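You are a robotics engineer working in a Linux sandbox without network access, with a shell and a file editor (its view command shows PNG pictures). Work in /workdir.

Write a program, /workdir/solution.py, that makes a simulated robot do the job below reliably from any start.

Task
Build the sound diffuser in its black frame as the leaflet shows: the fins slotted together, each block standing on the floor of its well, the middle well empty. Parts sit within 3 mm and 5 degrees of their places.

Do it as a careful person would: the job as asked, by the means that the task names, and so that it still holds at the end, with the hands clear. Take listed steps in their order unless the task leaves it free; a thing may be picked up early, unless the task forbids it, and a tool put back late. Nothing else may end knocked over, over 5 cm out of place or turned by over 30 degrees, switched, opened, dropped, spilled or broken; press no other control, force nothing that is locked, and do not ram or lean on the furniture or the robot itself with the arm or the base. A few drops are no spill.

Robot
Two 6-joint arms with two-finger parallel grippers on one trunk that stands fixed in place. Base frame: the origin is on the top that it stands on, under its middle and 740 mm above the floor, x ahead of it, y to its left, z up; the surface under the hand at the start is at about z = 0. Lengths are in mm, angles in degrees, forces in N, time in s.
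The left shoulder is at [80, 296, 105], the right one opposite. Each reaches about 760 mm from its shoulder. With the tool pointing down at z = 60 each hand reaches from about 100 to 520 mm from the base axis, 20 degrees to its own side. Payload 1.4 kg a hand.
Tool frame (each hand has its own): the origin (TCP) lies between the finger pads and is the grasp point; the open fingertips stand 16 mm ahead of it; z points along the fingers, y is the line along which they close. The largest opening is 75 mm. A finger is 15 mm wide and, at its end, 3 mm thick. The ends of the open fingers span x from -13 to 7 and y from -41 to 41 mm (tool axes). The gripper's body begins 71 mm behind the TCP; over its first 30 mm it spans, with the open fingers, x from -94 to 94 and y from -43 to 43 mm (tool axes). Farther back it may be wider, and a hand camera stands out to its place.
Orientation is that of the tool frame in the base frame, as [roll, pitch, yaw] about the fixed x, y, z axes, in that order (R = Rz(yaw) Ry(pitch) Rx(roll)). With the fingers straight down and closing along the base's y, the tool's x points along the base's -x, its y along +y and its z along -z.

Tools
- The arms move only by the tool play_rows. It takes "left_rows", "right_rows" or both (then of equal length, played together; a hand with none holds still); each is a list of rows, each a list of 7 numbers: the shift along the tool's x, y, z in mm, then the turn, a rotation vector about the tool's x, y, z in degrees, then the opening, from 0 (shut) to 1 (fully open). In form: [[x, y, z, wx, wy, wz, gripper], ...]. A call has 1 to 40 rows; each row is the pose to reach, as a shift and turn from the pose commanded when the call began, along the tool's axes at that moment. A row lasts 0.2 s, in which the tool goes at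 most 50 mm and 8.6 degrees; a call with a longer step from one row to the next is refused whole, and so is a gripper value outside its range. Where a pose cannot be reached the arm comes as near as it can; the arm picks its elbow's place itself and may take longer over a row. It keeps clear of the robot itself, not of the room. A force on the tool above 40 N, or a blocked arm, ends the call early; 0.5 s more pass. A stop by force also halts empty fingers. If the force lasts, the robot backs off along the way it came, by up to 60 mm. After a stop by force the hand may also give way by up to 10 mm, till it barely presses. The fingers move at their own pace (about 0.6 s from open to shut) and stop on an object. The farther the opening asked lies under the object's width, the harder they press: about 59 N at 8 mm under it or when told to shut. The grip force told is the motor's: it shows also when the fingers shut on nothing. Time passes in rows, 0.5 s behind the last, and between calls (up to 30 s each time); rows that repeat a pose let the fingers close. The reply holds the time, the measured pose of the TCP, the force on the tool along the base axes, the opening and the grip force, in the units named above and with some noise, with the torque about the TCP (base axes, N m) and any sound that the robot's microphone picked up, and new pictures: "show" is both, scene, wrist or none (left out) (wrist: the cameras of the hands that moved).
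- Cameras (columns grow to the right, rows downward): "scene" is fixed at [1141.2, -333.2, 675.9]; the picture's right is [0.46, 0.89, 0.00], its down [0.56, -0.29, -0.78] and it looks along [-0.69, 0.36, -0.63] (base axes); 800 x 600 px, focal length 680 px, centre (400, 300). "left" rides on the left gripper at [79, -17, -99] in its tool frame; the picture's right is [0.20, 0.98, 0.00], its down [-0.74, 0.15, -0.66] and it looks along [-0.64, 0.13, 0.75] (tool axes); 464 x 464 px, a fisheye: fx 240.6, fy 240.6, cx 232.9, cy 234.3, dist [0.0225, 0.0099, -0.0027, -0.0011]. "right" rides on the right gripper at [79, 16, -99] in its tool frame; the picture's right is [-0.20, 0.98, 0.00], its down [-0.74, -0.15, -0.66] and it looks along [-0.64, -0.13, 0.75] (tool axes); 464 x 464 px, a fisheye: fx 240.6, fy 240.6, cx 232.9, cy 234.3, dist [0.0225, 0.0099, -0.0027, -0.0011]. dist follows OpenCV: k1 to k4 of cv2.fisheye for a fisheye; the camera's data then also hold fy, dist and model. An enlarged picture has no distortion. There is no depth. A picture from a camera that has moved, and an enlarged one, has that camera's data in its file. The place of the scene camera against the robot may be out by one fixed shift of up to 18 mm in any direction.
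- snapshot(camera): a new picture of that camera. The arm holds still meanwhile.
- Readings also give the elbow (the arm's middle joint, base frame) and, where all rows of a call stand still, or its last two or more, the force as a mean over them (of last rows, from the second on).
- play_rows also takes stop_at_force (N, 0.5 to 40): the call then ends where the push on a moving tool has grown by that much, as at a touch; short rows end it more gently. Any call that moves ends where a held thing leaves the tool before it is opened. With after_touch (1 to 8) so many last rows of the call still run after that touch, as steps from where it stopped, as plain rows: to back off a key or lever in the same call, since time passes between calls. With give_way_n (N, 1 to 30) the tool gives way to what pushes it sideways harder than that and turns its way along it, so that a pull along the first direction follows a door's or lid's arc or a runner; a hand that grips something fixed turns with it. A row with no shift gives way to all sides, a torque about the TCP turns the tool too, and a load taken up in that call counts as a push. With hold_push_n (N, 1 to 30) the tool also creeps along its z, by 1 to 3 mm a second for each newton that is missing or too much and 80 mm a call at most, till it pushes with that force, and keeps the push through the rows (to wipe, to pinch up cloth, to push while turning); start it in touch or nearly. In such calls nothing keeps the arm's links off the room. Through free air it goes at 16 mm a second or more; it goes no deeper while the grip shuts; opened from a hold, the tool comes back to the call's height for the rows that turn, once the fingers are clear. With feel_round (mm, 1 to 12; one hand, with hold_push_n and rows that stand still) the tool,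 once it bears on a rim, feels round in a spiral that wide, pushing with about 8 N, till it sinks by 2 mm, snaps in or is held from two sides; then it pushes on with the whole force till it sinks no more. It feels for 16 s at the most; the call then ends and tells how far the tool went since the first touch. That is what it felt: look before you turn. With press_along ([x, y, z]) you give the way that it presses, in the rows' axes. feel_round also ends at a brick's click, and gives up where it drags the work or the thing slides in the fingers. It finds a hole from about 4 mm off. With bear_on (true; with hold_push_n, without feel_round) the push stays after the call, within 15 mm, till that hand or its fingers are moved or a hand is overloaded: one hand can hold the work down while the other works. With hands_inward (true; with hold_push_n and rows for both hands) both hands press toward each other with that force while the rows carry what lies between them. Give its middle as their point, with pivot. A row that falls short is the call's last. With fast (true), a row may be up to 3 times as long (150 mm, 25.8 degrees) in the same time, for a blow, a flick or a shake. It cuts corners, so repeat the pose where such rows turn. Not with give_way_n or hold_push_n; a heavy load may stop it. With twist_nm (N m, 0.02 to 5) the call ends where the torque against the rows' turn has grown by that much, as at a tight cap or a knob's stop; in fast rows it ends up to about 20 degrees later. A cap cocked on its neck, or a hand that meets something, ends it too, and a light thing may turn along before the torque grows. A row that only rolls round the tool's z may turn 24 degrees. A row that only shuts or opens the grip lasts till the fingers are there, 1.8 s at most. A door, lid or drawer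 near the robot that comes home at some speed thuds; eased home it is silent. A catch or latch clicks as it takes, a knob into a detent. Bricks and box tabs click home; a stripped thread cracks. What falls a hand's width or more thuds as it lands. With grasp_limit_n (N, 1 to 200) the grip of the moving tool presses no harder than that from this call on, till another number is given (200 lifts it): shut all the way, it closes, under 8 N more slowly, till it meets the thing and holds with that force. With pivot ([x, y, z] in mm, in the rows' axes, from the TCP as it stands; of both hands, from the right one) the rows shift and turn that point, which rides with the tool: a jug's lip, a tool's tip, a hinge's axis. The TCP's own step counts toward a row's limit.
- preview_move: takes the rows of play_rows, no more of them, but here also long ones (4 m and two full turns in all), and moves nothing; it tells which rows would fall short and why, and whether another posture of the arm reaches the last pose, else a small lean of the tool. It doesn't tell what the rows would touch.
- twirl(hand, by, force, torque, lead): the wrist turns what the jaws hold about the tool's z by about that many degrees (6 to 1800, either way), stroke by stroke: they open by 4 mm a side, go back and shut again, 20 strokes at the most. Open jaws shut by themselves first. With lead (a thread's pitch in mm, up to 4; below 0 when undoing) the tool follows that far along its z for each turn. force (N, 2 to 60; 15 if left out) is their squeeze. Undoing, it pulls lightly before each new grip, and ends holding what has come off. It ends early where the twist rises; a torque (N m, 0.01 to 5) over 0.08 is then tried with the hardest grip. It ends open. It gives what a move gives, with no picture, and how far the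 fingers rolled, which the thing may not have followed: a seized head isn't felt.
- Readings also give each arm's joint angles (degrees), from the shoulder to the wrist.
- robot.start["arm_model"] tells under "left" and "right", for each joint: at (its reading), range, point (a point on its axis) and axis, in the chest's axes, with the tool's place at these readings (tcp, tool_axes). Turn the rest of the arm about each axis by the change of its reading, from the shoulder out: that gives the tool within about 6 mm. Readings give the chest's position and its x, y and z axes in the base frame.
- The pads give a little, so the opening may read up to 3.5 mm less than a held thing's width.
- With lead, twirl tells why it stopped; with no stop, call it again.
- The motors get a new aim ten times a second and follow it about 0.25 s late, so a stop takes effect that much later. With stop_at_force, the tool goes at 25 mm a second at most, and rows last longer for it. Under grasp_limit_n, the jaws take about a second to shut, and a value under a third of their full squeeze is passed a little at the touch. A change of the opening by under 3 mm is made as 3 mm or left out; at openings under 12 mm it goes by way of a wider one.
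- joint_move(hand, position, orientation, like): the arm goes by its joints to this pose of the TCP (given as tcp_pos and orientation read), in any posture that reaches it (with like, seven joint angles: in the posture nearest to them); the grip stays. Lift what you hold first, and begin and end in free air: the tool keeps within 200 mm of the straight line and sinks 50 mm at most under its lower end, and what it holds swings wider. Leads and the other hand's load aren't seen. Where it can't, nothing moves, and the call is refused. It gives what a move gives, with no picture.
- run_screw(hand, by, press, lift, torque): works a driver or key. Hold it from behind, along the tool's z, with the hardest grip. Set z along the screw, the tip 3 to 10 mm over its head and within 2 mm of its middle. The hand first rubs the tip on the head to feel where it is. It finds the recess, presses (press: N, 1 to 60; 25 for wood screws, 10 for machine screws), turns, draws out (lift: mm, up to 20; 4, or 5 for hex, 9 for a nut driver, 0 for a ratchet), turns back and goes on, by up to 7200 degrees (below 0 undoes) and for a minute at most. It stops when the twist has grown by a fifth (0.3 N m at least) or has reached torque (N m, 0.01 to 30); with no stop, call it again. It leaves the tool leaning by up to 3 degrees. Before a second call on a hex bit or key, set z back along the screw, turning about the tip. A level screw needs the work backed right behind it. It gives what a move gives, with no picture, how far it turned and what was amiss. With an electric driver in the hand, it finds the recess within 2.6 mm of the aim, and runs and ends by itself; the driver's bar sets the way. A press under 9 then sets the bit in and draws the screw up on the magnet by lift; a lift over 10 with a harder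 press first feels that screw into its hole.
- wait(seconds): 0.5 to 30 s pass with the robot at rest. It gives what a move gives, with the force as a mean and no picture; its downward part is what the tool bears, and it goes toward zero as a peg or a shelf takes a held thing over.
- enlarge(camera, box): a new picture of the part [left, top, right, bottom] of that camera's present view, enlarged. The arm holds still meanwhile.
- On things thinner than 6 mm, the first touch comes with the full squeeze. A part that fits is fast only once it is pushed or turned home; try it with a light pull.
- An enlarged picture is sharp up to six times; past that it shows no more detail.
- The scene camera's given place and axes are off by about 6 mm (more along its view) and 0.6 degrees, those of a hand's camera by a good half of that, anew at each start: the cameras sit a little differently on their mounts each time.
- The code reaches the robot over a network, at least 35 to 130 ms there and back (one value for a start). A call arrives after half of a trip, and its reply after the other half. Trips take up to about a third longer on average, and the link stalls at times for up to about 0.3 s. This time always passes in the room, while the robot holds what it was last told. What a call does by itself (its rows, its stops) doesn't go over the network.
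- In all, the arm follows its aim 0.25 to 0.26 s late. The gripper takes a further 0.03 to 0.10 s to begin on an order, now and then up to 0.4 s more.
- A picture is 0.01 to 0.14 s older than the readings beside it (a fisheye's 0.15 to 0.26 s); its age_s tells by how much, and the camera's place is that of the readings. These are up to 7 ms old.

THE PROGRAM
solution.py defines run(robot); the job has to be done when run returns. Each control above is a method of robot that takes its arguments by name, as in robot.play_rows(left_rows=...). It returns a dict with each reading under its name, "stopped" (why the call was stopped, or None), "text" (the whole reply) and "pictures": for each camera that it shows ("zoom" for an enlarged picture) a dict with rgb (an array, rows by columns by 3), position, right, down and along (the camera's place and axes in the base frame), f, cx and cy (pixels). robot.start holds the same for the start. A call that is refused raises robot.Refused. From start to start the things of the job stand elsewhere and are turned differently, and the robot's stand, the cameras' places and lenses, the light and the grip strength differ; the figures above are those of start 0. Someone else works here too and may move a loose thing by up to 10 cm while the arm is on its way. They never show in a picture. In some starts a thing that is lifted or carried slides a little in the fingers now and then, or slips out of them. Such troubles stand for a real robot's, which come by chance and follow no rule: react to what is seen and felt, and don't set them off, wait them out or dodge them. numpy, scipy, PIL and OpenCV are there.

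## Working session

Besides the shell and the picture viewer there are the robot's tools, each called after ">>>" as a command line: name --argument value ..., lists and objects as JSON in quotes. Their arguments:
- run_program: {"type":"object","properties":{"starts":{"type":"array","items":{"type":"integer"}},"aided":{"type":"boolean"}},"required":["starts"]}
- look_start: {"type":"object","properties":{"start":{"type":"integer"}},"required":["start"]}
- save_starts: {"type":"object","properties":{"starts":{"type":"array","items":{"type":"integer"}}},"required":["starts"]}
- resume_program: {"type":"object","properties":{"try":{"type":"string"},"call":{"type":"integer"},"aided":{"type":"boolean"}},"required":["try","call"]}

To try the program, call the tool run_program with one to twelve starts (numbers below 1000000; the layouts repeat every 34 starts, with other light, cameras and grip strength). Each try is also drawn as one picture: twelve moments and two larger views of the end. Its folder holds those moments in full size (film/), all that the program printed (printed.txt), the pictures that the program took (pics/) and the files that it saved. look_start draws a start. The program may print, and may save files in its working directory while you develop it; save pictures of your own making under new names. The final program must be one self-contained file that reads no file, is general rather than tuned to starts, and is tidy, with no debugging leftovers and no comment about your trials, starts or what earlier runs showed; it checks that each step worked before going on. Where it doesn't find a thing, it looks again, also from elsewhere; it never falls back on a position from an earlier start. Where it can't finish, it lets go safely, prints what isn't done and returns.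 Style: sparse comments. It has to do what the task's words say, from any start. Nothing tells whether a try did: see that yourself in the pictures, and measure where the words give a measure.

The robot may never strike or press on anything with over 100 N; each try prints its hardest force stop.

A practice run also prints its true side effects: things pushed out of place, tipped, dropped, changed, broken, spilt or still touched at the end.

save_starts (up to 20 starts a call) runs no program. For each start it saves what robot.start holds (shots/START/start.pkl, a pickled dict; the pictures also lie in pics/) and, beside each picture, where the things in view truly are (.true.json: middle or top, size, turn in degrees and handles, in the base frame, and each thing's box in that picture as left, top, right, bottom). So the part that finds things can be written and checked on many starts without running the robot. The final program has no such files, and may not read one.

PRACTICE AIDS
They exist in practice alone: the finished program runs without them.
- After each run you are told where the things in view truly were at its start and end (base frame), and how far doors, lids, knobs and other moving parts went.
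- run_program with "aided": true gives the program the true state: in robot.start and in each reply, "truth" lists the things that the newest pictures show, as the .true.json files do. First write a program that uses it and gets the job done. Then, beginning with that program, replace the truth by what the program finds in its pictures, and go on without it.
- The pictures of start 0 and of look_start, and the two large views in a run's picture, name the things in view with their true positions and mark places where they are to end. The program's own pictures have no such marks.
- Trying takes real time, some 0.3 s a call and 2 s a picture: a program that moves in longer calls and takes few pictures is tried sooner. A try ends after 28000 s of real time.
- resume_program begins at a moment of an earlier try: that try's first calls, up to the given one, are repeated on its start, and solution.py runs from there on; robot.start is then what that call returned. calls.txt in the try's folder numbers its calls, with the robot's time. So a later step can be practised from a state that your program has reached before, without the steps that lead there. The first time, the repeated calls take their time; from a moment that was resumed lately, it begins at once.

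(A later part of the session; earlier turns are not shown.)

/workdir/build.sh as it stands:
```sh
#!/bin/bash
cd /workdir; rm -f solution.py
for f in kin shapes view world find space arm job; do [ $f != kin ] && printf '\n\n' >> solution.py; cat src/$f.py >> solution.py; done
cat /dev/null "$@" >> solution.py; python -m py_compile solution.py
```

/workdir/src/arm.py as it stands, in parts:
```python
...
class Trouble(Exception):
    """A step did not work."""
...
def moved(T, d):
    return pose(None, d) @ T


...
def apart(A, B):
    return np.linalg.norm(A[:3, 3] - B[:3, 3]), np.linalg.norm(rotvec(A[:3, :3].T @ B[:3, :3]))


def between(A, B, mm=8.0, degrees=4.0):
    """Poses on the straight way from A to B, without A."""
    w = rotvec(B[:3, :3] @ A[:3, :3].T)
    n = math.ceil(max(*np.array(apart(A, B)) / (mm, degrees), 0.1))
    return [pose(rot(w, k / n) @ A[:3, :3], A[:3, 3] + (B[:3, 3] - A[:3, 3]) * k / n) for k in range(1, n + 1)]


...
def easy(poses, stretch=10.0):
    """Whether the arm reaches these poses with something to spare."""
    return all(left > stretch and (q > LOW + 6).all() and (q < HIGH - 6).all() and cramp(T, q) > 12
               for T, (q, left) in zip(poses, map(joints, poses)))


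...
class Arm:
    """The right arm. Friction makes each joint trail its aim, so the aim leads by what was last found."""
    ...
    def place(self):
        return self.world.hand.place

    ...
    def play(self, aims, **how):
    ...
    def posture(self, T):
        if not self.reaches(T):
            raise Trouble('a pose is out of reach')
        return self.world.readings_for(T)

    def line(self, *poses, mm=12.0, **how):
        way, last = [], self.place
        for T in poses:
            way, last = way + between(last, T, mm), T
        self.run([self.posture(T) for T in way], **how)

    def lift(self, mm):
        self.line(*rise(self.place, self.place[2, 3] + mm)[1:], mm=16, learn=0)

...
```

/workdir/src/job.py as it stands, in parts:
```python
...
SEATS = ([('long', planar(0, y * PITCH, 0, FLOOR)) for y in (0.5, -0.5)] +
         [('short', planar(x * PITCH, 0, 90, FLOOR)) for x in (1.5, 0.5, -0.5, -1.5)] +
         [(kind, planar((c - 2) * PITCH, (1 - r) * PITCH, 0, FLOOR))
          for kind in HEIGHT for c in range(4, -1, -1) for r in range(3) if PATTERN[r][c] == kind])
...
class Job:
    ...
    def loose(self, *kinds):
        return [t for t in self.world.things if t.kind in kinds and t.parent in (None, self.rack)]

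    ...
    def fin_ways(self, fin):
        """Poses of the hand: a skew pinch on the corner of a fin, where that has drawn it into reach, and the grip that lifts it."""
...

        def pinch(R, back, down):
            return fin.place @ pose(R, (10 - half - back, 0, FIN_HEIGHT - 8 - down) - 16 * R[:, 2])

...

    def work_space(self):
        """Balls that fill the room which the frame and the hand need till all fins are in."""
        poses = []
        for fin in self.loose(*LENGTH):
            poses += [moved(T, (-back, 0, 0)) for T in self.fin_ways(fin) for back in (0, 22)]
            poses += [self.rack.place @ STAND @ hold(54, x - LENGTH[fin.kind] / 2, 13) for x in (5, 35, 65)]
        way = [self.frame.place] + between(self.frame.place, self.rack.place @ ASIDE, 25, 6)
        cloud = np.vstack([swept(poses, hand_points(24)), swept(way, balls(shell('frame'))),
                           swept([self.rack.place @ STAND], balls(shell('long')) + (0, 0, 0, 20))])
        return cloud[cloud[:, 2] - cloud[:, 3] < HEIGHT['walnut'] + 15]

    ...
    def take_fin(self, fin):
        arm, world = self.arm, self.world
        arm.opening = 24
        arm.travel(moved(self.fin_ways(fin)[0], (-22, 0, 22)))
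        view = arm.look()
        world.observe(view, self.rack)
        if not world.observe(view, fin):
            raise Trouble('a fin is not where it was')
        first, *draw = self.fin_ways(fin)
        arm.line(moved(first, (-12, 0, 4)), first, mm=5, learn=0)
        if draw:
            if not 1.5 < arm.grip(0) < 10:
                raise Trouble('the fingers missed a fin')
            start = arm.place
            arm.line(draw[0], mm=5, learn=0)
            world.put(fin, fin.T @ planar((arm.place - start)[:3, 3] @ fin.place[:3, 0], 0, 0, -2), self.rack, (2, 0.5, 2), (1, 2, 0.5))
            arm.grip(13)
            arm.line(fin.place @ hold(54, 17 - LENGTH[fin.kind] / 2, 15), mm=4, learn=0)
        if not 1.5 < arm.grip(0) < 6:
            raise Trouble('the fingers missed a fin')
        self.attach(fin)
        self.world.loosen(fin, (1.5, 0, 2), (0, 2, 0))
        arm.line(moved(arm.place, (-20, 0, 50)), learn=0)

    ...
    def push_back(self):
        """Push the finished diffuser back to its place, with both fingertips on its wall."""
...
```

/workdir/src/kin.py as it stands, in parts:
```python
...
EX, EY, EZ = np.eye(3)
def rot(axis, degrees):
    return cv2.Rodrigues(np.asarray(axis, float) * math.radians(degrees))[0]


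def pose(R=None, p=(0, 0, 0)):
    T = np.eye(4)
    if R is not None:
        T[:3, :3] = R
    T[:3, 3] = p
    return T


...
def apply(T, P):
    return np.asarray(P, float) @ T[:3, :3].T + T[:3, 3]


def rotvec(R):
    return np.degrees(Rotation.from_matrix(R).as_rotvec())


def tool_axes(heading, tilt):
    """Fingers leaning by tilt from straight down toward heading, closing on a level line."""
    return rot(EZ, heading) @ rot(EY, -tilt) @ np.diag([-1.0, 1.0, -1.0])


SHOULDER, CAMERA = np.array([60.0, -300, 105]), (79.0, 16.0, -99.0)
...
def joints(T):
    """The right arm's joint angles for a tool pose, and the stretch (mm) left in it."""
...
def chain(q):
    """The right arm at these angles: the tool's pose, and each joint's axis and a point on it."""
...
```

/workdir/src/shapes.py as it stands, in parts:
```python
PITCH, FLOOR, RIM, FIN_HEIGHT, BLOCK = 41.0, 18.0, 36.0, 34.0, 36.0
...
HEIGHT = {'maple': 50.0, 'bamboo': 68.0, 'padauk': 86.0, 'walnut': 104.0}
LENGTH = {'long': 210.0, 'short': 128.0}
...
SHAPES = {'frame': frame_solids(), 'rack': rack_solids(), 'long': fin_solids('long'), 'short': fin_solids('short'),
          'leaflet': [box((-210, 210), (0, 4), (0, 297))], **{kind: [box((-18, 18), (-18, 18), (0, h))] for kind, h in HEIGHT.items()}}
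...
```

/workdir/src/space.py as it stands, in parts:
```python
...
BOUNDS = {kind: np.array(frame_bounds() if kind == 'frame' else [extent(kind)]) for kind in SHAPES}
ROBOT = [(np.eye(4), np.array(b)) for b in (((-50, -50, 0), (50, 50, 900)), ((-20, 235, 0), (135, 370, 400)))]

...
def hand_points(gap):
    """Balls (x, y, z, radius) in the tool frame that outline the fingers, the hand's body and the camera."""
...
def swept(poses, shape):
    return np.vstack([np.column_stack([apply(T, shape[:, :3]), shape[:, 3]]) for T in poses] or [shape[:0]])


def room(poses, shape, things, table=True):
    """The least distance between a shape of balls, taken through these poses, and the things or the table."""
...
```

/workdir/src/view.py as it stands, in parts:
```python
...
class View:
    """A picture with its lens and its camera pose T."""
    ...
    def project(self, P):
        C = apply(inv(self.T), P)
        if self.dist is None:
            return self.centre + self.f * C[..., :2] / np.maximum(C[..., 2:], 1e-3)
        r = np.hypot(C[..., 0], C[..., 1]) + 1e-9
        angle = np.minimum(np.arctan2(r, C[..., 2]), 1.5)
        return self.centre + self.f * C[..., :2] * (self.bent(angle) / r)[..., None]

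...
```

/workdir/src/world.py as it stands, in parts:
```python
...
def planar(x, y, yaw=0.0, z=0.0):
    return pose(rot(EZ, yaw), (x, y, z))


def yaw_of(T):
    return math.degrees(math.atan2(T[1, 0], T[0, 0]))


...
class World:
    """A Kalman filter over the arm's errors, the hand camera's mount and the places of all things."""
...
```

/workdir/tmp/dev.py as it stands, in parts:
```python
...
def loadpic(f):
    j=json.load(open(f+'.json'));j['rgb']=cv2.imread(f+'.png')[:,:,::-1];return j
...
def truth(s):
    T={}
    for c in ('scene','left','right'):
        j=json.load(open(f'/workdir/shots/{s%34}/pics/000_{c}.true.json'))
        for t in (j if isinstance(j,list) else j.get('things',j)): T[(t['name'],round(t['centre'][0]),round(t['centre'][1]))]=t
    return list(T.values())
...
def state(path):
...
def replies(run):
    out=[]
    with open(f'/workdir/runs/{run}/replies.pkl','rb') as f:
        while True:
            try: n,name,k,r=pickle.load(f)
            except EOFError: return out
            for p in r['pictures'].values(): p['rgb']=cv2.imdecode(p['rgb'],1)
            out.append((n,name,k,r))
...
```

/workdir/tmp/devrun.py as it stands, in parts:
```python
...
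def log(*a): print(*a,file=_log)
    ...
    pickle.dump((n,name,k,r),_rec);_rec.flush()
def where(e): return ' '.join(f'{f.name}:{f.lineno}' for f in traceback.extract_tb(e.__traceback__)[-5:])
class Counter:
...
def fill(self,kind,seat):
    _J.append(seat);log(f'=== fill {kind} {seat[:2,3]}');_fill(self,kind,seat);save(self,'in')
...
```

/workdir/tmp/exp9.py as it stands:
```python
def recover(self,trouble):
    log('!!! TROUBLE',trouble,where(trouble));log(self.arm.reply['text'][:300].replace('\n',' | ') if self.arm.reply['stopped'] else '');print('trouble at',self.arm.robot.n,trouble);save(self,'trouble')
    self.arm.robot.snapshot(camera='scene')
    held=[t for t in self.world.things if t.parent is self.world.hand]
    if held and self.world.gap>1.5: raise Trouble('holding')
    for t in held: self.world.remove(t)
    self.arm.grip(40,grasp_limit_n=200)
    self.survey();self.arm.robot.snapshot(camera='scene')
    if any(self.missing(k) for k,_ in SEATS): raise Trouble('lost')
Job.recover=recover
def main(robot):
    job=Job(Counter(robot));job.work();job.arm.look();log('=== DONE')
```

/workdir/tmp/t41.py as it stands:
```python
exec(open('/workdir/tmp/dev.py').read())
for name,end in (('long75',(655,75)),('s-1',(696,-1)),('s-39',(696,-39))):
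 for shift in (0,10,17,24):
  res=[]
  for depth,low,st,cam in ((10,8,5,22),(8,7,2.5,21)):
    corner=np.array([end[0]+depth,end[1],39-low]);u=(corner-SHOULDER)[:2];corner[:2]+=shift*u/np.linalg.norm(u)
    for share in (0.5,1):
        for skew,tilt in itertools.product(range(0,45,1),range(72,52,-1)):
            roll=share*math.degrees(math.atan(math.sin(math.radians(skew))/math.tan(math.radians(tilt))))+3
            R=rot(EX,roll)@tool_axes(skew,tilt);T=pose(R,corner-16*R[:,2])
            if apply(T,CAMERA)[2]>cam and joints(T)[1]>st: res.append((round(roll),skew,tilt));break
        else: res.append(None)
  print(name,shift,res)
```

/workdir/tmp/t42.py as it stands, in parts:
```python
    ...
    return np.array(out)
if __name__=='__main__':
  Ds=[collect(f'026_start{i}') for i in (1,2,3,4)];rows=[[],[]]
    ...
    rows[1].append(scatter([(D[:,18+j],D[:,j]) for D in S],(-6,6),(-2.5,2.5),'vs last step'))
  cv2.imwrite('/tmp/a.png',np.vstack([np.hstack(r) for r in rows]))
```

```bash
cd /workdir && sed -i 's/39-low\])/39.-low])/' tmp/t41.py && python tmp/t41.py
```

```text
long75 0 [(6, 10, 58), (7, 7, 59), (4, 5, 60), (5, 4, 60)]
long75 10 [(9, 18, 57), (10, 12, 58), (7, 12, 59), (8, 9, 59)]
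long75 17 [None, (15, 18, 56), (8, 18, 58), (10, 12, 59)]
long75 24 [None, None, None, (14, 18, 57)]
s-1 0 [(4, 4, 59), (5, 4, 59), (3, 0, 60), (3, 0, 60)]
s-1 10 [(7, 14, 58), (9, 10, 58), (5, 6, 60), (6, 5, 60)]
s-1 17 [None, (13, 16, 57), (7, 13, 59), (9, 10, 59)]
s-1 24 [None, None, None, (13, 16, 58)]
s-39 0 [(3, 0, 59), (3, 0, 59), (3, 0, 60), (3, 0, 60)]
s-39 10 [(3, 0, 59), (3, 0, 59), (3, 0, 60), (3, 0, 60)]
s-39 17 [(4, 4, 59), (5, 3, 59), (3, 0, 60), (3, 0, 60)]
s-39 24 [(7, 12, 58), (7, 7, 59), (4, 4, 60), (5, 3, 60)]
```

```bash
cd /workdir && python - <<'E'
p='src/job.py';s=open(p).read()
a=s.index("        def pinch(R, back, down):");b=s.index("    def work_space(self):")
s=s[:a]+'''        def pinch(R, depth, down):
            return fin.place @ pose(R, (depth - half, 0, FIN_HEIGHT - down) - 16 * R[:, 2])

        for depth, skew, tilt in itertools.product((10, 8, 6), range(0, 19, 2), range(61, 54, -1)):
            # With this roll the fingertip's edge lies flat on the fin, which then does not jam in its groove.
            roll = skew / math.tan(math.radians(tilt)) + 2
            first = pinch(rot(EX, roll) @ tool_axes(skew, tilt), depth, 7.5)
            if pull and apply(first, CAMERA)[2] > 21.5 and easy([first], 3):
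                return [first, pinch(tool_axes(0, 54), depth - pull - 3, 11), fin.place @ planar(-pull, 0) @ grip]
        raise Trouble('a fin is out of reach')

'''+s[b:]
s=s.replace('''        arm.line(moved(first, (-12, 0, 4)), first, mm=5, learn=0)
''','''        arm.line(moved(first, (-12, 0, 4)), first, mm=5, learn=0)
        arm.settle(first)
''')
open(p,'w').write(s)
p='src/arm.py';s=open(p).read()
s=s.replace('''    def lift(self, mm):''','''    def settle(self, T, mm=2.0):
        """Urge on the joints that have stuck short of the pose."""
        for _ in range(2):
            if apart(self.place, T)[0] > mm:
                miss, slack = self.posture(T) - self.world.q, self.aim - self.world.q
                self.play([self.aim + np.where(np.abs(miss) > 0.1, miss - np.where(miss * slack < 0, 1.5 * slack, 0), 0)])

    def lift(self, mm):''')
open(p,'w').write(s)
E
cat >> tmp/devrun.py <<'E'
_settle=Arm.settle
def settle(self,T,*a):
    _settle(self,T,*a);log('     settled miss',self.place[:3,3]-T[:3,3],rotvec(self.place[:3,:3]@T[:3,:3].T))
Arm.settle=settle
E
cat > tmp/t41.py <<'E'
exec(open('/workdir/tmp/dev.py').read())
for p in ('027_start7/state009.pkl','026_start1/state091.pkl','027_start14/state009.pkl'):
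  job=state(p)
  for fin in job.loose('long','short'):
    W=job.fin_ways(fin);print(fin.kind,fin.place[:2,3],[(T[:3,3].round(0),round(yaw_of(T@pose(rot(EZ,180)))),round(joints(T)[1],1)) for T in W],len(W)>1 and round(min(joints(T)[1] for T in between(W[0],W[1])),1))
E
python tmp/t41.py; ./build.sh tmp/devrun.py tmp/exp9.py
```

```text
short [ 774.51 -104.61] [(array([ 707., -105.,   40.]), -3, 28.9), (array([ 699., -105.,   37.]), 0, 17.9), (array([ 713., -105.,   32.]), 0, 6.0)] 17.9
short [774.28 -66.61] [(array([707., -67.,  40.]), -3, 14.9), (array([683., -67.,  37.]), 0, 16.9), (array([698., -67.,  32.]), 0, 5.4)] 15.7
short [774.05 -28.62] [(array([706., -31.,  40.]), -3, 6.3), (array([662., -29.,  37.]), 0, 17.9), (array([676., -29.,  32.]), 0, 6.9)] 8.7
short [773.82   9.38] [(array([707.,   4.,  39.]), -3, 4.0), (array([638.,   9.,  37.]), 0, 17.7), (array([652.,   9.,  32.]), 0, 7.4)] 7.0
long [773.59  47.38] [(array([665.,  45.,  40.]), -3, 3.4), (array([612.,  46.,  37.]), 0, 15.3), (array([626.,  46.,  32.]), 0, 5.7)] 5.6
long [773.36  85.38] [(array([665.,  79.,  39.]), -3, 3.9), (array([575.,  84.,  37.]), 0, 15.6), (array([590.,  84.,  32.]), 0, 7.0)] 6.6
short [ 776.33 -111.3 ] [(array([ 709., -112.,   40.]), -3, 29.4), (array([ 700., -112.,   37.]), 0, 18.4), (array([ 715., -112.,   32.]), 0, 6.4)] 18.4
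short [776.17 -73.3 ] [(array([708., -74.,  40.]), -3, 15.7), (array([685., -74.,  37.]), 0, 17.8), (array([699., -74.,  32.]), 0, 6.2)] 16.6
short [776.02 -35.3 ] [(array([708., -37.,  40.]), -3, 3.6), (array([667., -36.,  37.]), 0, 16.7), (array([681., -36.,  32.]), 0, 5.6)] 6.1
short [775.87   2.7 ] [(array([709.,  -2.,  39.]), -3, 4.9), (array([643.,   2.,  37.]), 0, 17.1), (array([657.,   2.,  32.]), 0, 6.7)] 7.7
long [775.66  78.75] [(array([668.,  74.,  39.]), -3, 3.9), (array([584.,  78.,  37.]), 0, 14.1), (array([598.,  78.,  32.]), 0, 5.4)] 6.3
short [ 743.78 -113.94] [(array([ 688., -114.,   32.]), 0, 31.9)] False
short [743.51 -75.94] [(array([688., -76.,  32.]), 0, 17.9)] False
short [743.25 -37.94] [(array([676., -39.,  40.]), -3, 29.7), (array([667., -38.,  37.]), 0, 18.0), (array([682., -38.,  32.]), 0, 6.8)] 18.0
short [742.98   0.06] [(array([675.,  -1.,  40.]), -3, 11.1), (array([646.,  -1.,  37.]), 0, 16.3), (array([660.,  -1.,  32.]), 0, 5.8)] 12.6
long [742.72  38.06] [(array([634.,  37.,  40.]), -3, 23.0), (array([620.,  37.,  37.]), 0, 15.0), (array([634.,  37.,  32.]), 0, 5.2)] 15.0
long [742.46  76.06] [(array([634.,  74.,  40.]), -3, 5.2), (array([587.,  75.,  37.]), 0, 14.6), (array([601.,  75.,  32.]), 0, 5.7)] 7.1
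```

```bash
cd /workdir && sed -i 's|roll = skew / math.tan(math.radians(tilt)) + 2|roll = skew / math.tan(math.radians(tilt)) + min(skew, 2)|' src/job.py && ./build.sh tmp/devrun.py tmp/exp9.py
```

```text
(no output)
```

>>> run_program --starts '[1,7,3,4]'

```text
start 1: the program ran to its end; ended at 0 s after 0 calls; force stops 0; side effects: none; picture: runs/028_start1/film.png
truly, at the start (base frame, mm): diffuser frame middle [513.0, -19.0, 18.0], turned -5.0 degrees; long fin middle [760.0, 37.0, 22.0], turned 0.0 degrees; long fin middle [760.0, 75.0, 22.0], turned 0.0 degrees; short fin middle [760.0, -115.0, 22.0], turned 0.0 degrees; short fin middle [760.0, -77.0, 22.0], turned 0.0 degrees; short fin middle [760.0, -39.0, 22.0], turned 0.0 degrees; short fin middle [760.0, -1.0, 22.0], turned 0.0 degrees; maple diffuser block middle [310.0, -174.0, 25.0], turned 34.0 degrees; maple diffuser block middle [245.0, -181.0, 25.0], turned 0.0 degrees; maple diffuser block middle [173.0, -186.0, 25.0], turned 22.0 degrees; maple diffuser block middle [324.0, -103.0, 25.0], turned 17.0 degrees; bamboo diffuser block middle [273.0, -44.0, 34.0], turned -5.0 degrees; bamboo diffuser block middle [270.0, 88.0, 34.0], turned -35.0 degrees; bamboo diffuser block middle [123.0, -122.0, 34.0], turned -20.0 degrees; padauk diffuser block middle [338.0, 21.0, 43.0], turned -2.0 degrees; padauk diffuser block middle [280.0, 20.0, 43.0], turned -1.0 degrees
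truly, at the end (base frame, mm): diffuser frame middle [513.0, -19.0, 18.0], turned -5.0 degrees; long fin middle [760.0, 37.0, 22.0], turned 0.0 degrees; long fin middle [760.0, 75.0, 22.0], turned 0.0 degrees; short fin middle [760.0, -115.0, 22.0], turned 0.0 degrees; short fin middle [760.0, -77.0, 22.0], turned 0.0 degrees; short fin middle [760.0, -39.0, 22.0], turned 0.0 degrees; short fin middle [760.0, -1.0, 22.0], turned 0.0 degrees; maple diffuser block middle [310.0, -174.0, 25.0], turned 34.0 degrees; maple diffuser block middle [245.0, -181.0, 25.0], turned 0.0 degrees; maple diffuser block middle [173.0, -186.0, 25.0], turned 22.0 degrees; maple diffuser block middle [324.0, -103.0, 25.0], turned 17.0 degrees; bamboo diffuser block middle [273.0, -44.0, 34.0], turned -5.0 degrees; bamboo diffuser block middle [270.0, 88.0, 34.0], turned -35.0 degrees; bamboo diffuser block middle [123.0, -122.0, 34.0], turned -20.0 degrees; padauk diffuser block middle [338.0, 21.0, 43.0], turned -2.0 degrees; padauk diffuser block middle [280.0, 20.0, 43.0], turned -1.0 degrees
END TypeError('Arm.settle() takes from 2 to 3 positional arguments but 5 were given') observe:614 fit:1364 fit:584 __init__:396 settle:1425

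start 7: the program ran to its end; ended at 0 s after 0 calls; force stops 0; side effects: none; picture: runs/028_start7/film.png
truly, at the start (base frame, mm): diffuser frame middle [512.0, -30.0, 18.0], turned 9.0 degrees; long fin middle [760.0, 37.0, 22.0], turned 0.0 degrees; long fin middle [760.0, 75.0, 22.0], turned 0.0 degrees; short fin middle [760.0, -115.0, 22.0], turned 0.0 degrees; short fin middle [760.0, -77.0, 22.0], turned 0.0 degrees; short fin middle [760.0, -39.0, 22.0], turned 0.0 degrees; short fin middle [760.0, -1.0, 22.0], turned 0.0 degrees; maple diffuser block middle [411.0, -215.0, 25.0], turned 32.0 degrees; maple diffuser block middle [297.0, -174.0, 25.0], turned -25.0 degrees; maple diffuser block middle [204.0, -163.0, 25.0], turned -2.0 degrees; maple diffuser block middle [327.0, -75.0, 25.0], turned 4.0 degrees; bamboo diffuser block middle [269.0, -49.0, 34.0], turned 4.0 degrees; bamboo diffuser block middle [181.0, -28.0, 34.0], turned 4.0 degrees; bamboo diffuser block middle [112.0, -80.0, 34.0], turned -34.0 degrees; padauk diffuser block middle [322.0, 60.0, 43.0], turned 13.0 degrees; padauk diffuser block middle [256.0, 90.0, 43.0], turned 13.0 degrees
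truly, at the end (base frame, mm): diffuser frame middle [512.0, -30.0, 18.0], turned 9.0 degrees; long fin middle [760.0, 37.0, 22.0], turned 0.0 degrees; long fin middle [760.0, 75.0, 22.0], turned 0.0 degrees; short fin middle [760.0, -115.0, 22.0], turned 0.0 degrees; short fin middle [760.0, -77.0, 22.0], turned 0.0 degrees; short fin middle [760.0, -39.0, 22.0], turned 0.0 degrees; short fin middle [760.0, -1.0, 22.0], turned 0.0 degrees; maple diffuser block middle [411.0, -215.0, 25.0], turned 32.0 degrees; maple diffuser block middle [297.0, -174.0, 25.0], turned -25.0 degrees; maple diffuser block middle [204.0, -163.0, 25.0], turned -2.0 degrees; maple diffuser block middle [327.0, -75.0, 25.0], turned 4.0 degrees; bamboo diffuser block middle [269.0, -49.0, 34.0], turned 4.0 degrees; bamboo diffuser block middle [181.0, -28.0, 34.0], turned 4.0 degrees; bamboo diffuser block middle [112.0, -80.0, 34.0], turned -34.0 degrees; padauk diffuser block middle [322.0, 60.0, 43.0], turned 13.0 degrees; padauk diffuser block middle [256.0, 90.0, 43.0], turned 13.0 degrees
END TypeError('Arm.settle() takes from 2 to 3 positional arguments but 5 were given') observe:614 fit:1364 fit:584 __init__:396 settle:1425

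start 3: the program ran to its end; ended at 0 s after 0 calls; force stops 0; side effects: none; picture: runs/028_start3/film.png
truly, at the start (base frame, mm): diffuser frame middle [515.0, -78.0, 18.0], turned -8.0 degrees; long fin middle [760.0, 37.0, 22.0], turned 0.0 degrees; long fin middle [760.0, 75.0, 22.0], turned 0.0 degrees; short fin middle [760.0, -115.0, 22.0], turned 0.0 degrees; short fin middle [760.0, -77.0, 22.0], turned 0.0 degrees; short fin middle [760.0, -39.0, 22.0], turned 0.0 degrees; short fin middle [760.0, -1.0, 22.0], turned 0.0 degrees; maple diffuser block middle [345.0, -199.0, 25.0], turned 19.0 degrees; maple diffuser block middle [262.0, -204.0, 25.0], turned 14.0 degrees; maple diffuser block middle [331.0, -140.0, 25.0], turned -1.0 degrees; maple diffuser block middle [350.0, -75.0, 25.0], turned 10.0 degrees; bamboo diffuser block middle [268.0, -27.0, 34.0], turned -3.0 degrees; bamboo diffuser block middle [210.0, -44.0, 34.0], turned 0.0 degrees; bamboo diffuser block middle [106.0, -127.0, 34.0], turned 29.0 degrees; padauk diffuser block middle [327.0, 48.0, 43.0], turned -7.0 degrees; padauk diffuser block middle [259.0, 54.0, 43.0], turned -10.0 degrees
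truly, at the end (base frame, mm): diffuser frame middle [515.0, -78.0, 18.0], turned -8.0 degrees; long fin middle [760.0, 37.0, 22.0], turned 0.0 degrees; long fin middle [760.0, 75.0, 22.0], turned 0.0 degrees; short fin middle [760.0, -115.0, 22.0], turned 0.0 degrees; short fin middle [760.0, -77.0, 22.0], turned 0.0 degrees; short fin middle [760.0, -39.0, 22.0], turned 0.0 degrees; short fin middle [760.0, -1.0, 22.0], turned 0.0 degrees; maple diffuser block middle [345.0, -199.0, 25.0], turned 19.0 degrees; maple diffuser block middle [262.0, -204.0, 25.0], turned 14.0 degrees; maple diffuser block middle [331.0, -140.0, 25.0], turned -1.0 degrees; maple diffuser block middle [350.0, -75.0, 25.0], turned 10.0 degrees; bamboo diffuser block middle [268.0, -27.0, 34.0], turned -3.0 degrees; bamboo diffuser block middle [210.0, -44.0, 34.0], turned 0.0 degrees; bamboo diffuser block middle [106.0, -127.0, 34.0], turned 29.0 degrees; padauk diffuser block middle [327.0, 48.0, 43.0], turned -7.0 degrees; padauk diffuser block middle [259.0, 54.0, 43.0], turned -10.0 degrees
END TypeError('Arm.settle() takes from 2 to 3 positional arguments but 5 were given') observe:614 fit:1364 fit:584 __init__:396 settle:1425

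start 4: the program ran to its end; ended at 0 s after 0 calls; force stops 0; side effects: none; picture: runs/028_start4/film.png
truly, at the start (base frame, mm): diffuser frame middle [490.0, -86.0, 18.0], turned 8.0 degrees; long fin middle [760.0, 37.0, 22.0], turned 0.0 degrees; long fin middle [760.0, 75.0, 22.0], turned 0.0 degrees; short fin middle [760.0, -115.0, 22.0], turned 0.0 degrees; short fin middle [760.0, -77.0, 22.0], turned 0.0 degrees; short fin middle [760.0, -39.0, 22.0], turned 0.0 degrees; short fin middle [760.0, -1.0, 22.0], turned 0.0 degrees; maple diffuser block middle [330.0, -97.0, 25.0], turned 4.0 degrees; maple diffuser block middle [247.0, -199.0, 25.0], turned 0.0 degrees; maple diffuser block middle [180.0, -110.0, 25.0], turned 36.0 degrees; maple diffuser block middle [315.0, -156.0, 25.0], turned 10.0 degrees; bamboo diffuser block middle [270.0, -53.0, 34.0], turned 13.0 degrees; bamboo diffuser block middle [193.0, -23.0, 34.0], turned -33.0 degrees; bamboo diffuser block middle [104.0, -90.0, 34.0], turned 14.0 degrees; padauk diffuser block middle [385.0, 40.0, 43.0], turned 4.0 degrees; padauk diffuser block middle [265.0, 30.0, 43.0], turned -31.0 degrees
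truly, at the end (base frame, mm): diffuser frame middle [490.0, -86.0, 18.0], turned 8.0 degrees; long fin middle [760.0, 37.0, 22.0], turned 0.0 degrees; long fin middle [760.0, 75.0, 22.0], turned 0.0 degrees; short fin middle [760.0, -115.0, 22.0], turned 0.0 degrees; short fin middle [760.0, -77.0, 22.0], turned 0.0 degrees; short fin middle [760.0, -39.0, 22.0], turned 0.0 degrees; short fin middle [760.0, -1.0, 22.0], turned 0.0 degrees; maple diffuser block middle [330.0, -97.0, 25.0], turned 4.0 degrees; maple diffuser block middle [247.0, -199.0, 25.0], turned 0.0 degrees; maple diffuser block middle [180.0, -110.0, 25.0], turned 36.0 degrees; maple diffuser block middle [315.0, -156.0, 25.0], turned 10.0 degrees; bamboo diffuser block middle [270.0, -53.0, 34.0], turned 13.0 degrees; bamboo diffuser block middle [193.0, -23.0, 34.0], turned -33.0 degrees; bamboo diffuser block middle [104.0, -90.0, 34.0], turned 14.0 degrees; padauk diffuser block middle [385.0, 40.0, 43.0], turned 4.0 degrees; padauk diffuser block middle [265.0, 30.0, 43.0], turned -31.0 degrees
END TypeError('Arm.settle() takes from 2 to 3 positional arguments but 5 were given') observe:614 fit:1364 fit:584 __init__:396 settle:1425
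```

```bash
cd /workdir && sed -i 's/^def settle(self,T,\*a):/def settle_(self,T,*a):/; s/^Arm.settle=settle$/Arm.settle=settle_/' tmp/devrun.py && cat > tmp/mock.py <<'E'
"""dry run of the planning from a surveyed state: no pictures, ideal arm.  mock.py state.pkl ..."""
exec(open('/workdir/tmp/dev.py').read())
import traceback,time
class Fake:
    Refused=RuntimeError
    def __init__(s,job): s.job=job;s.T=chain(job.arm.aim)[0];s.gap=job.world.gap;s.n=0;s.t=0;s.least=99
    def reply(s):
        s.n+=1;s.t+=.7
        return dict(right_tcp_pos=s.T[:3,3],right_orientation=Rotation.from_matrix(s.T[:3,:3]).as_euler('xyz',degrees=True),right_finger_gap=s.gap,stopped=None,text='',right_gripper_force=55,right_ft_force=[0,0,0])
    def joint_move(s,**k): return s.reply()
    def play_rows(s,right_rows,**k):
        w=right_rows[-1];s.T=s.T@pose(Rotation.from_rotvec(np.radians(w[3:6])).as_matrix(),w[:3]);s.t+=.2*len(right_rows)
        if w[6]>0: s.gap=w[6]*75
        elif s.gap>1 and s.was>0:
            p=apply(s.job.arm.place,(0,0,10));t=min(s.job.world.things,key=lambda t:room([pose(None,p)],np.zeros((1,4)),[t],False))
            s.gap=3 if t.kind in LENGTH else 11.8 if t.kind=='frame' else 35
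        s.was=w[6];return s.reply()
    was=1
World.observe=lambda *a,**k:True
Arm.look=lambda s:None
def dry(path,verbose=False):
    job=state(path);job.arm.robot=r=Fake(job);job.arm.lead*=0;job.arm.aim=job.world.q.copy();r.T=chain(job.arm.aim)[0];t=time.process_time()
    try:
        for kind,seat in SEATS:
            if any(x.parent is job.frame and np.allclose(x.T[:3,3],seat[:3,3],atol=3) and x.kind==kind for x in job.world.things): continue
            job.fill(kind,seat)
            if verbose: print(kind,seat[:2,3],r.n,round(r.t))
        job.push_back();print(path,'ok',r.n,round(r.t),'cpu',round(time.process_time()-t),apart(job.frame.place,job.home))
    except Exception as e: print(path,kind,seat[:2,3],repr(e),' '.join(f'{f.name}:{f.lineno}' for f in traceback.extract_tb(e.__traceback__)[-4:]))
    return job
if __name__=='__main__':
    for p in sys.argv[1:]: dry(p[5:] if p.startswith('runs/') else p)
E
./build.sh tmp/devrun.py tmp/exp9.py; (python tmp/mock.py runs/027_start{7,6,10,12,13}/state009.pkl & python tmp/mock.py runs/027_start{14,15,16,35}/state009.pkl runs/026_start2/state009.pkl; wait)
```

```text
027_start7/state009.pkl walnut [-82. -41.] Trouble('a pose is out of reach') dry:28 push_back:371 line:152 posture:145
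027_start6/state009.pkl bamboo [  0. -41.] Trouble('there is no free way') dry:26 fill:356 take_block:153 travel:179
027_start10/state009.pkl bamboo [  0. -41.] Trouble('a bamboo block is out of reach') dry:26 fill:356 take_block:151 block_grips:146
027_start12/state009.pkl walnut [ 82. -41.] Trouble('a walnut block is out of reach') dry:26 fill:356 take_block:151 block_grips:146
027_start13/state009.pkl walnut [ 82. -41.] Trouble('there is no free way') dry:26 fill:356 take_block:153 travel:179
027_start14/state009.pkl walnut [ 82. -41.] Trouble('there is no free way') dry:26 fill:356 take_block:153 travel:179
027_start15/state009.pkl ok 287 646 cpu 19 (np.float64(15.327293316459619), np.float64(0.3123025075318106))
027_start16/state009.pkl bamboo [  0. -41.] Trouble('a bamboo block is out of reach') dry:26 fill:356 take_block:151 block_grips:146
027_start35/state009.pkl ok 275 630 cpu 11 (np.float64(15.94912243544748), np.float64(0.26272646606498157))
026_start2/state009.pkl ok 287 660 cpu 18 (np.float64(17.19418067628094), np.float64(0.1386257641703379))
```

```bash
cd /workdir && cat > tmp/t44.py <<'E'
exec(open('/workdir/tmp/mock.py').read().split("if __name__")[0])
def top(job,name=None,hand=None):
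    im=np.full((460,480,3),255,np.uint8);P=lambda p:tuple(np.int32([(p[0]+60)*.55,(380-p[1])*.55]))
    col={'maple':(150,210,230),'bamboo':(0,180,230),'padauk':(30,40,200),'walnut':(30,50,80),'frame':(0,0,0),'leaflet':(200,200,200)}
    for t in job.world.things:
        c=apply(t.place,np.concatenate([s.corners for s in SHAPES[t.kind]]));cv2.polylines(im,[cv2.convexHull(np.array([P(p) for p in c]))],True,col.get(t.kind,(0,160,0)),2)
    for T,(lo,hi) in ROBOT: cv2.rectangle(im,P(lo),P(hi),(200,0,0))
    cv2.circle(im,P(SHOULDER),30,(200,0,0))
    if hand is not None:
        for p in swept([hand],hand_points(56)): cv2.circle(im,P(p),1,(200,0,200),-1)
    if name: cv2.putText(im,name,(100,15),0,.5,(0,0,0))
    return im
if __name__=='__main__':
    ims=[]
    _travel=Arm.travel
    def travel(s,goal,*a):
        s.goal=goal;return _travel(s,goal,*a)
    Arm.travel=travel
    for p in sys.argv[1:]:
        job=dry(p[5:]);ims.append(top(job,p,job.arm.goal));pickle.dump(0,open('/dev/null','wb'))
        print([(t.kind,t.place[:2,3].round(),round(yaw_of(t.place))) for t in job.loose(*HEIGHT)],joints(job.arm.goal)[0])
    while len(ims)%3: ims.append(ims[0]*0)
    cv2.imwrite('/tmp/a.png',np.vstack([np.hstack(ims[i:i+3]) for i in range(0,len(ims),3)]))
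E
python tmp/t44.py runs/027_start{6,10,12,13,14,16}/state009.pkl | sed 's/array//g; s/  */ /g'
```

```text
027_start6/state009.pkl bamboo [ 0. -41.] Trouble('there is no free way') fill:356 take_block:153 travel:17 travel:179
[('bamboo', ([251., -45.]), 72), ('padauk', ([319., 13.]), 10), ('padauk', ([258., 26.]), 84), ('padauk', ([179., 41.]), 21), ('walnut', ([ 615., -300.]), 0), ('walnut', ([294., 97.]), 13), ('bamboo', ([98., 7.]), 61), ('walnut', ([291., 189.]), 69), ('walnut', ([132., 137.]), 2)] [ 65.33 2.67 109.68 63.23 45.17 -83.74]
027_start10/state009.pkl bamboo [ 0. -41.] Trouble('a bamboo block is out of reach') dry:26 fill:356 take_block:151 block_grips:146
[('bamboo', ([238., -11.]), 7), ('padauk', ([307., 22.]), 7), ('padauk', ([203., 47.]), 15), ('padauk', ([320., 74.]), 81), ('walnut', ([261., 109.]), 18), ('bamboo', ([74., 15.]), 28), ('walnut', ([106., 81.]), 64), ('walnut', ([260., 196.]), 6), ('walnut', ([356., 160.]), 37)] [13.57 41.45 42.79 80.06 96.01 23.24]
027_start12/state009.pkl walnut [ 82. -41.] Trouble('a walnut block is out of reach') dry:26 fill:356 take_block:151 block_grips:146
[('walnut', ([269., 136.]), 21), ('walnut', ([340., 115.]), 9), ('walnut', ([236., 232.]), 5), ('walnut', ([94., 71.]), 32)] [21.06 17.25 69.73 80.63 95.41 32.61]
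027_start13/state009.pkl walnut [ 82. -41.] Trouble('there is no free way') fill:356 take_block:153 travel:17 travel:179
[('walnut', ([325., 97.]), 5), ('walnut', ([116., 64.]), 21), ('walnut', ([286., 159.]), 17), ('walnut', ([188., 135.]), -3)] [ 78.24 8.41 92.84 57.24 76.94 -29.82]
027_start14/state009.pkl walnut [ 82. -41.] Trouble('there is no free way') fill:356 take_block:153 travel:17 travel:179
[('walnut', ([352., 141.]), 90), ('walnut', ([217., 110.]), 12), ('walnut', ([289., 159.]), 17), ('walnut', ([115., 54.]), 86)] [80.71 4.18 97.95 52.95 87.92 -4.46]
027_start16/state009.pkl bamboo [ 0. -41.] Trouble('a bamboo block is out of reach') dry:26 fill:356 take_block:151 block_grips:146
[('bamboo', ([256., -25.]), 80), ('bamboo', ([ 95., -33.]), 5), ('padauk', ([379., 62.]), 28), ('padauk', ([250., 48.]), 57), ('padauk', ([190., 31.]), 0), ('walnut', ([385., 190.]), 15), ('walnut', ([123., 48.]), 28), ('walnut', ([247., 112.]), 4), ('walnut', ([254., 168.]), 0)] [12.77 42.16 41.54 80.67 96.34 24.51]
```

View /tmp/a.png

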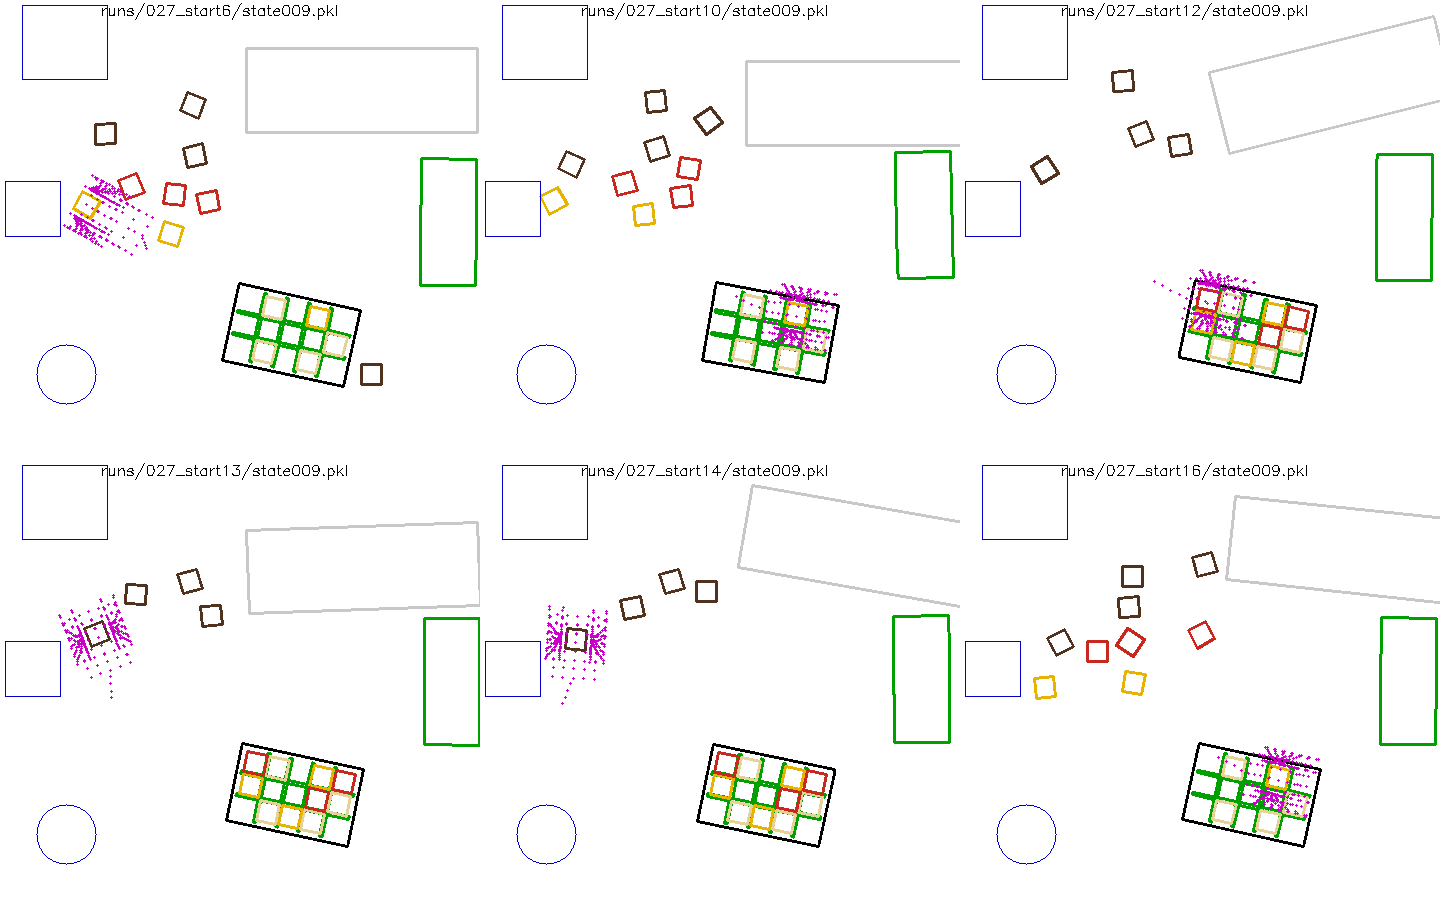

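```bash
cd /workdir && python - <<'E'
exec(open('/workdir/tmp/dev.py').read())
job=state('027_start10/state009.pkl')
R=replies('027_start10');ims=[]
v=View(R[0][3]['pictures']['scene']);im=cv2.resize(v.rgb[:,:,::-1].astype(np.uint8),None,fx=2,fy=2,interpolation=cv2.INTER_CUBIC)
for z in (0,100,200,300,400):
    for a in range(0,360,20):
        u=v.project(np.array([25*math.cos(math.radians(a)),25*math.sin(math.radians(a)),z]));cv2.circle(im,tuple(np.int32(u*2)),1,(0,0,255),-1)
cv2.imwrite('/tmp/b.png',im[0:720,400:1200])
E
ls runs/027_start10/; python - <<'E'
import cv2,numpy as np
a=cv2.imread('/tmp/b.png');b=cv2.resize(cv2.imread('/workdir/runs/027_start10/v007.jpg'),(720,720))
cv2.imwrite('/tmp/a.png',np.hstack([a,b]))
E
```

```text
calls.txt
film
film.png
log.txt
pics
printed.txt
replies.pkl
solution.py
state009.pkl
v005.jpg
v007.jpg
v009.jpg
```

View /tmp/a.png

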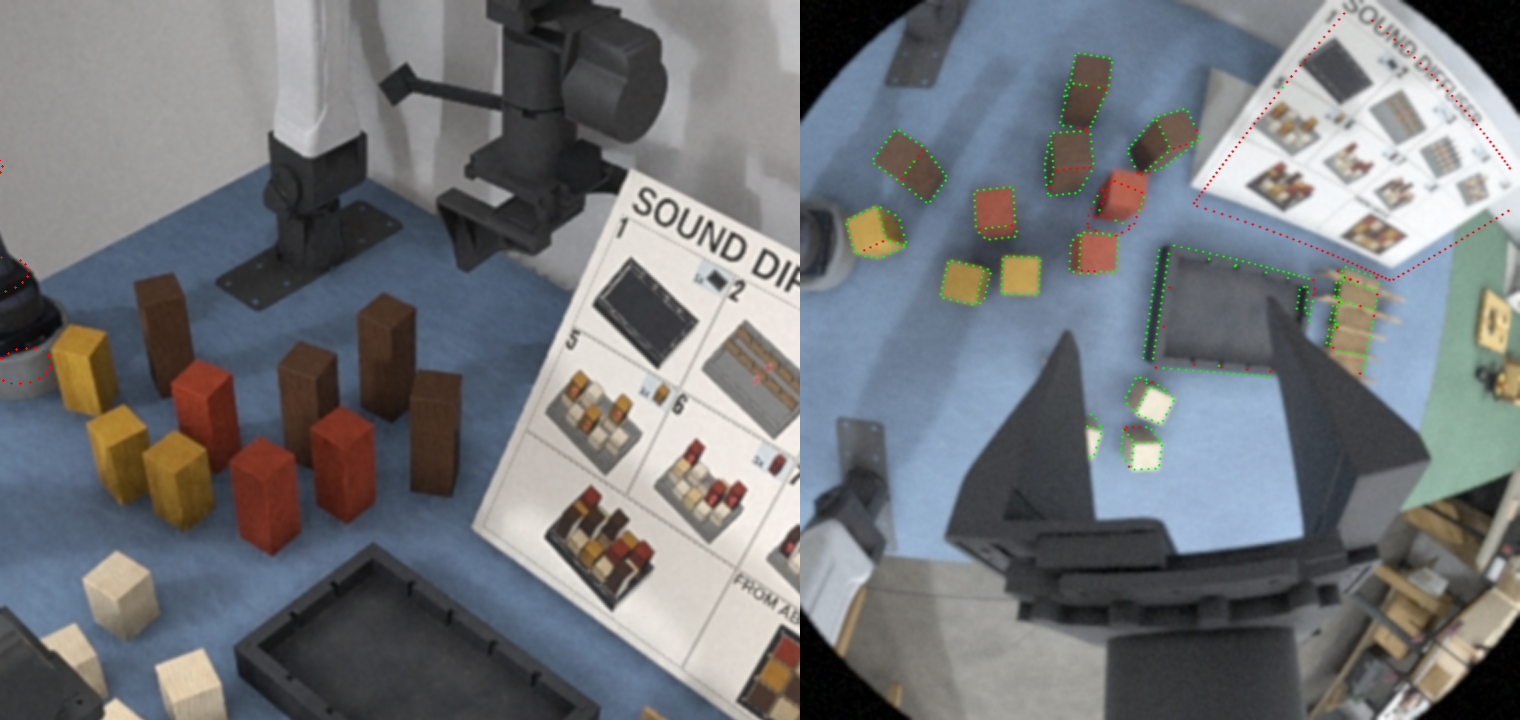

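```bash
cd /workdir && python - <<'E'
exec(open('/workdir/tmp/dev.py').read())
out=[]
for s in (10,16):
  v=View(loadpic(f'shots/{s}/pics/000_scene'));im=cv2.resize((255*(v.rgb[:,:,::-1]/255)**.6).astype(np.uint8),None,fx=3,fy=3,interpolation=cv2.INTER_CUBIC)
  for z in (0,50,100,150,200,300,400):
    for a in range(0,360,15):
        u=v.project(np.array([40*math.cos(math.radians(a)),40*math.sin(math.radians(a)),z]));cv2.circle(im,tuple(np.int32(u*3)),1,(0,0,255),-1)
  out.append(im[0:750,330:900])
cv2.imwrite('/tmp/a.png',np.hstack(out))
E
```

```text
(no output)
```

View /tmp/a.png

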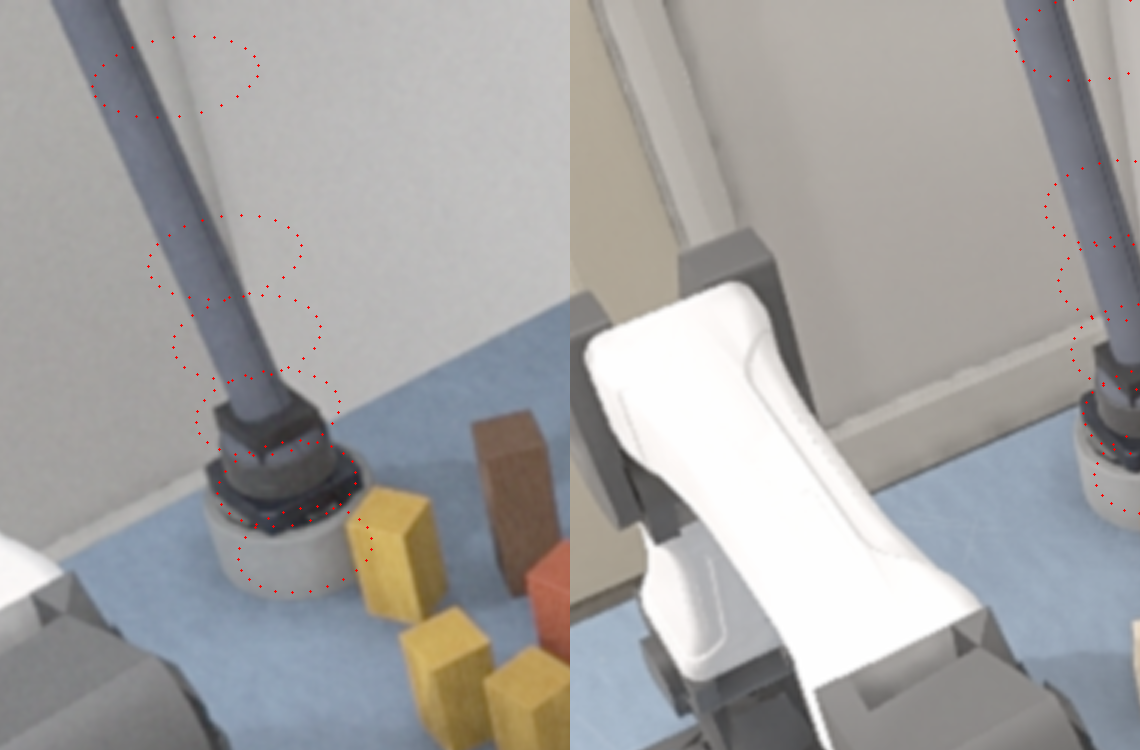

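```bash
cd /workdir && python - <<'E'
p='src/space.py';s=open(p).read()
s=s.replace("ROBOT = [(np.eye(4), np.array(b)) for b in (((-50, -50, 0), (50, 50, 900)), ((-20, 235, 0), (135, 370, 400)))]",
"ROBOT = [(np.eye(4), np.array(b)) for b in (((-46, -46, 0), (46, 46, 48)), ((-36, -36, 0), (36, 36, 105)), ((-90, -22, 0), (20, 22, 900)),\n                                            ((-20, 235, 0), (135, 370, 400)))]")
open(p,'w').write(s)
exec(open('/workdir/tmp/dev.py').read())
print([sum('block' in t['name'] for t in truth(s)) for s in range(34) if s not in (8,31)])
print(truth(10)[-1])
E
```

```text
[9, 9, 9, 9, 9, 9, 9, 9, 9, 9, 9, 9, 9, 9, 9, 9, 9, 9, 9, 9, 9, 9, 9, 9, 9, 9, 9, 9, 9, 9, 9, 9]
{'name': 'padauk diffuser block', 'centre': [338.0, 88.0, 43.0], 'size': [36.0, 36.0, 86.0], 'yaw': 3.0, 'tilt': 0, 'foot_top_z': [0.0, 86.0]}
```

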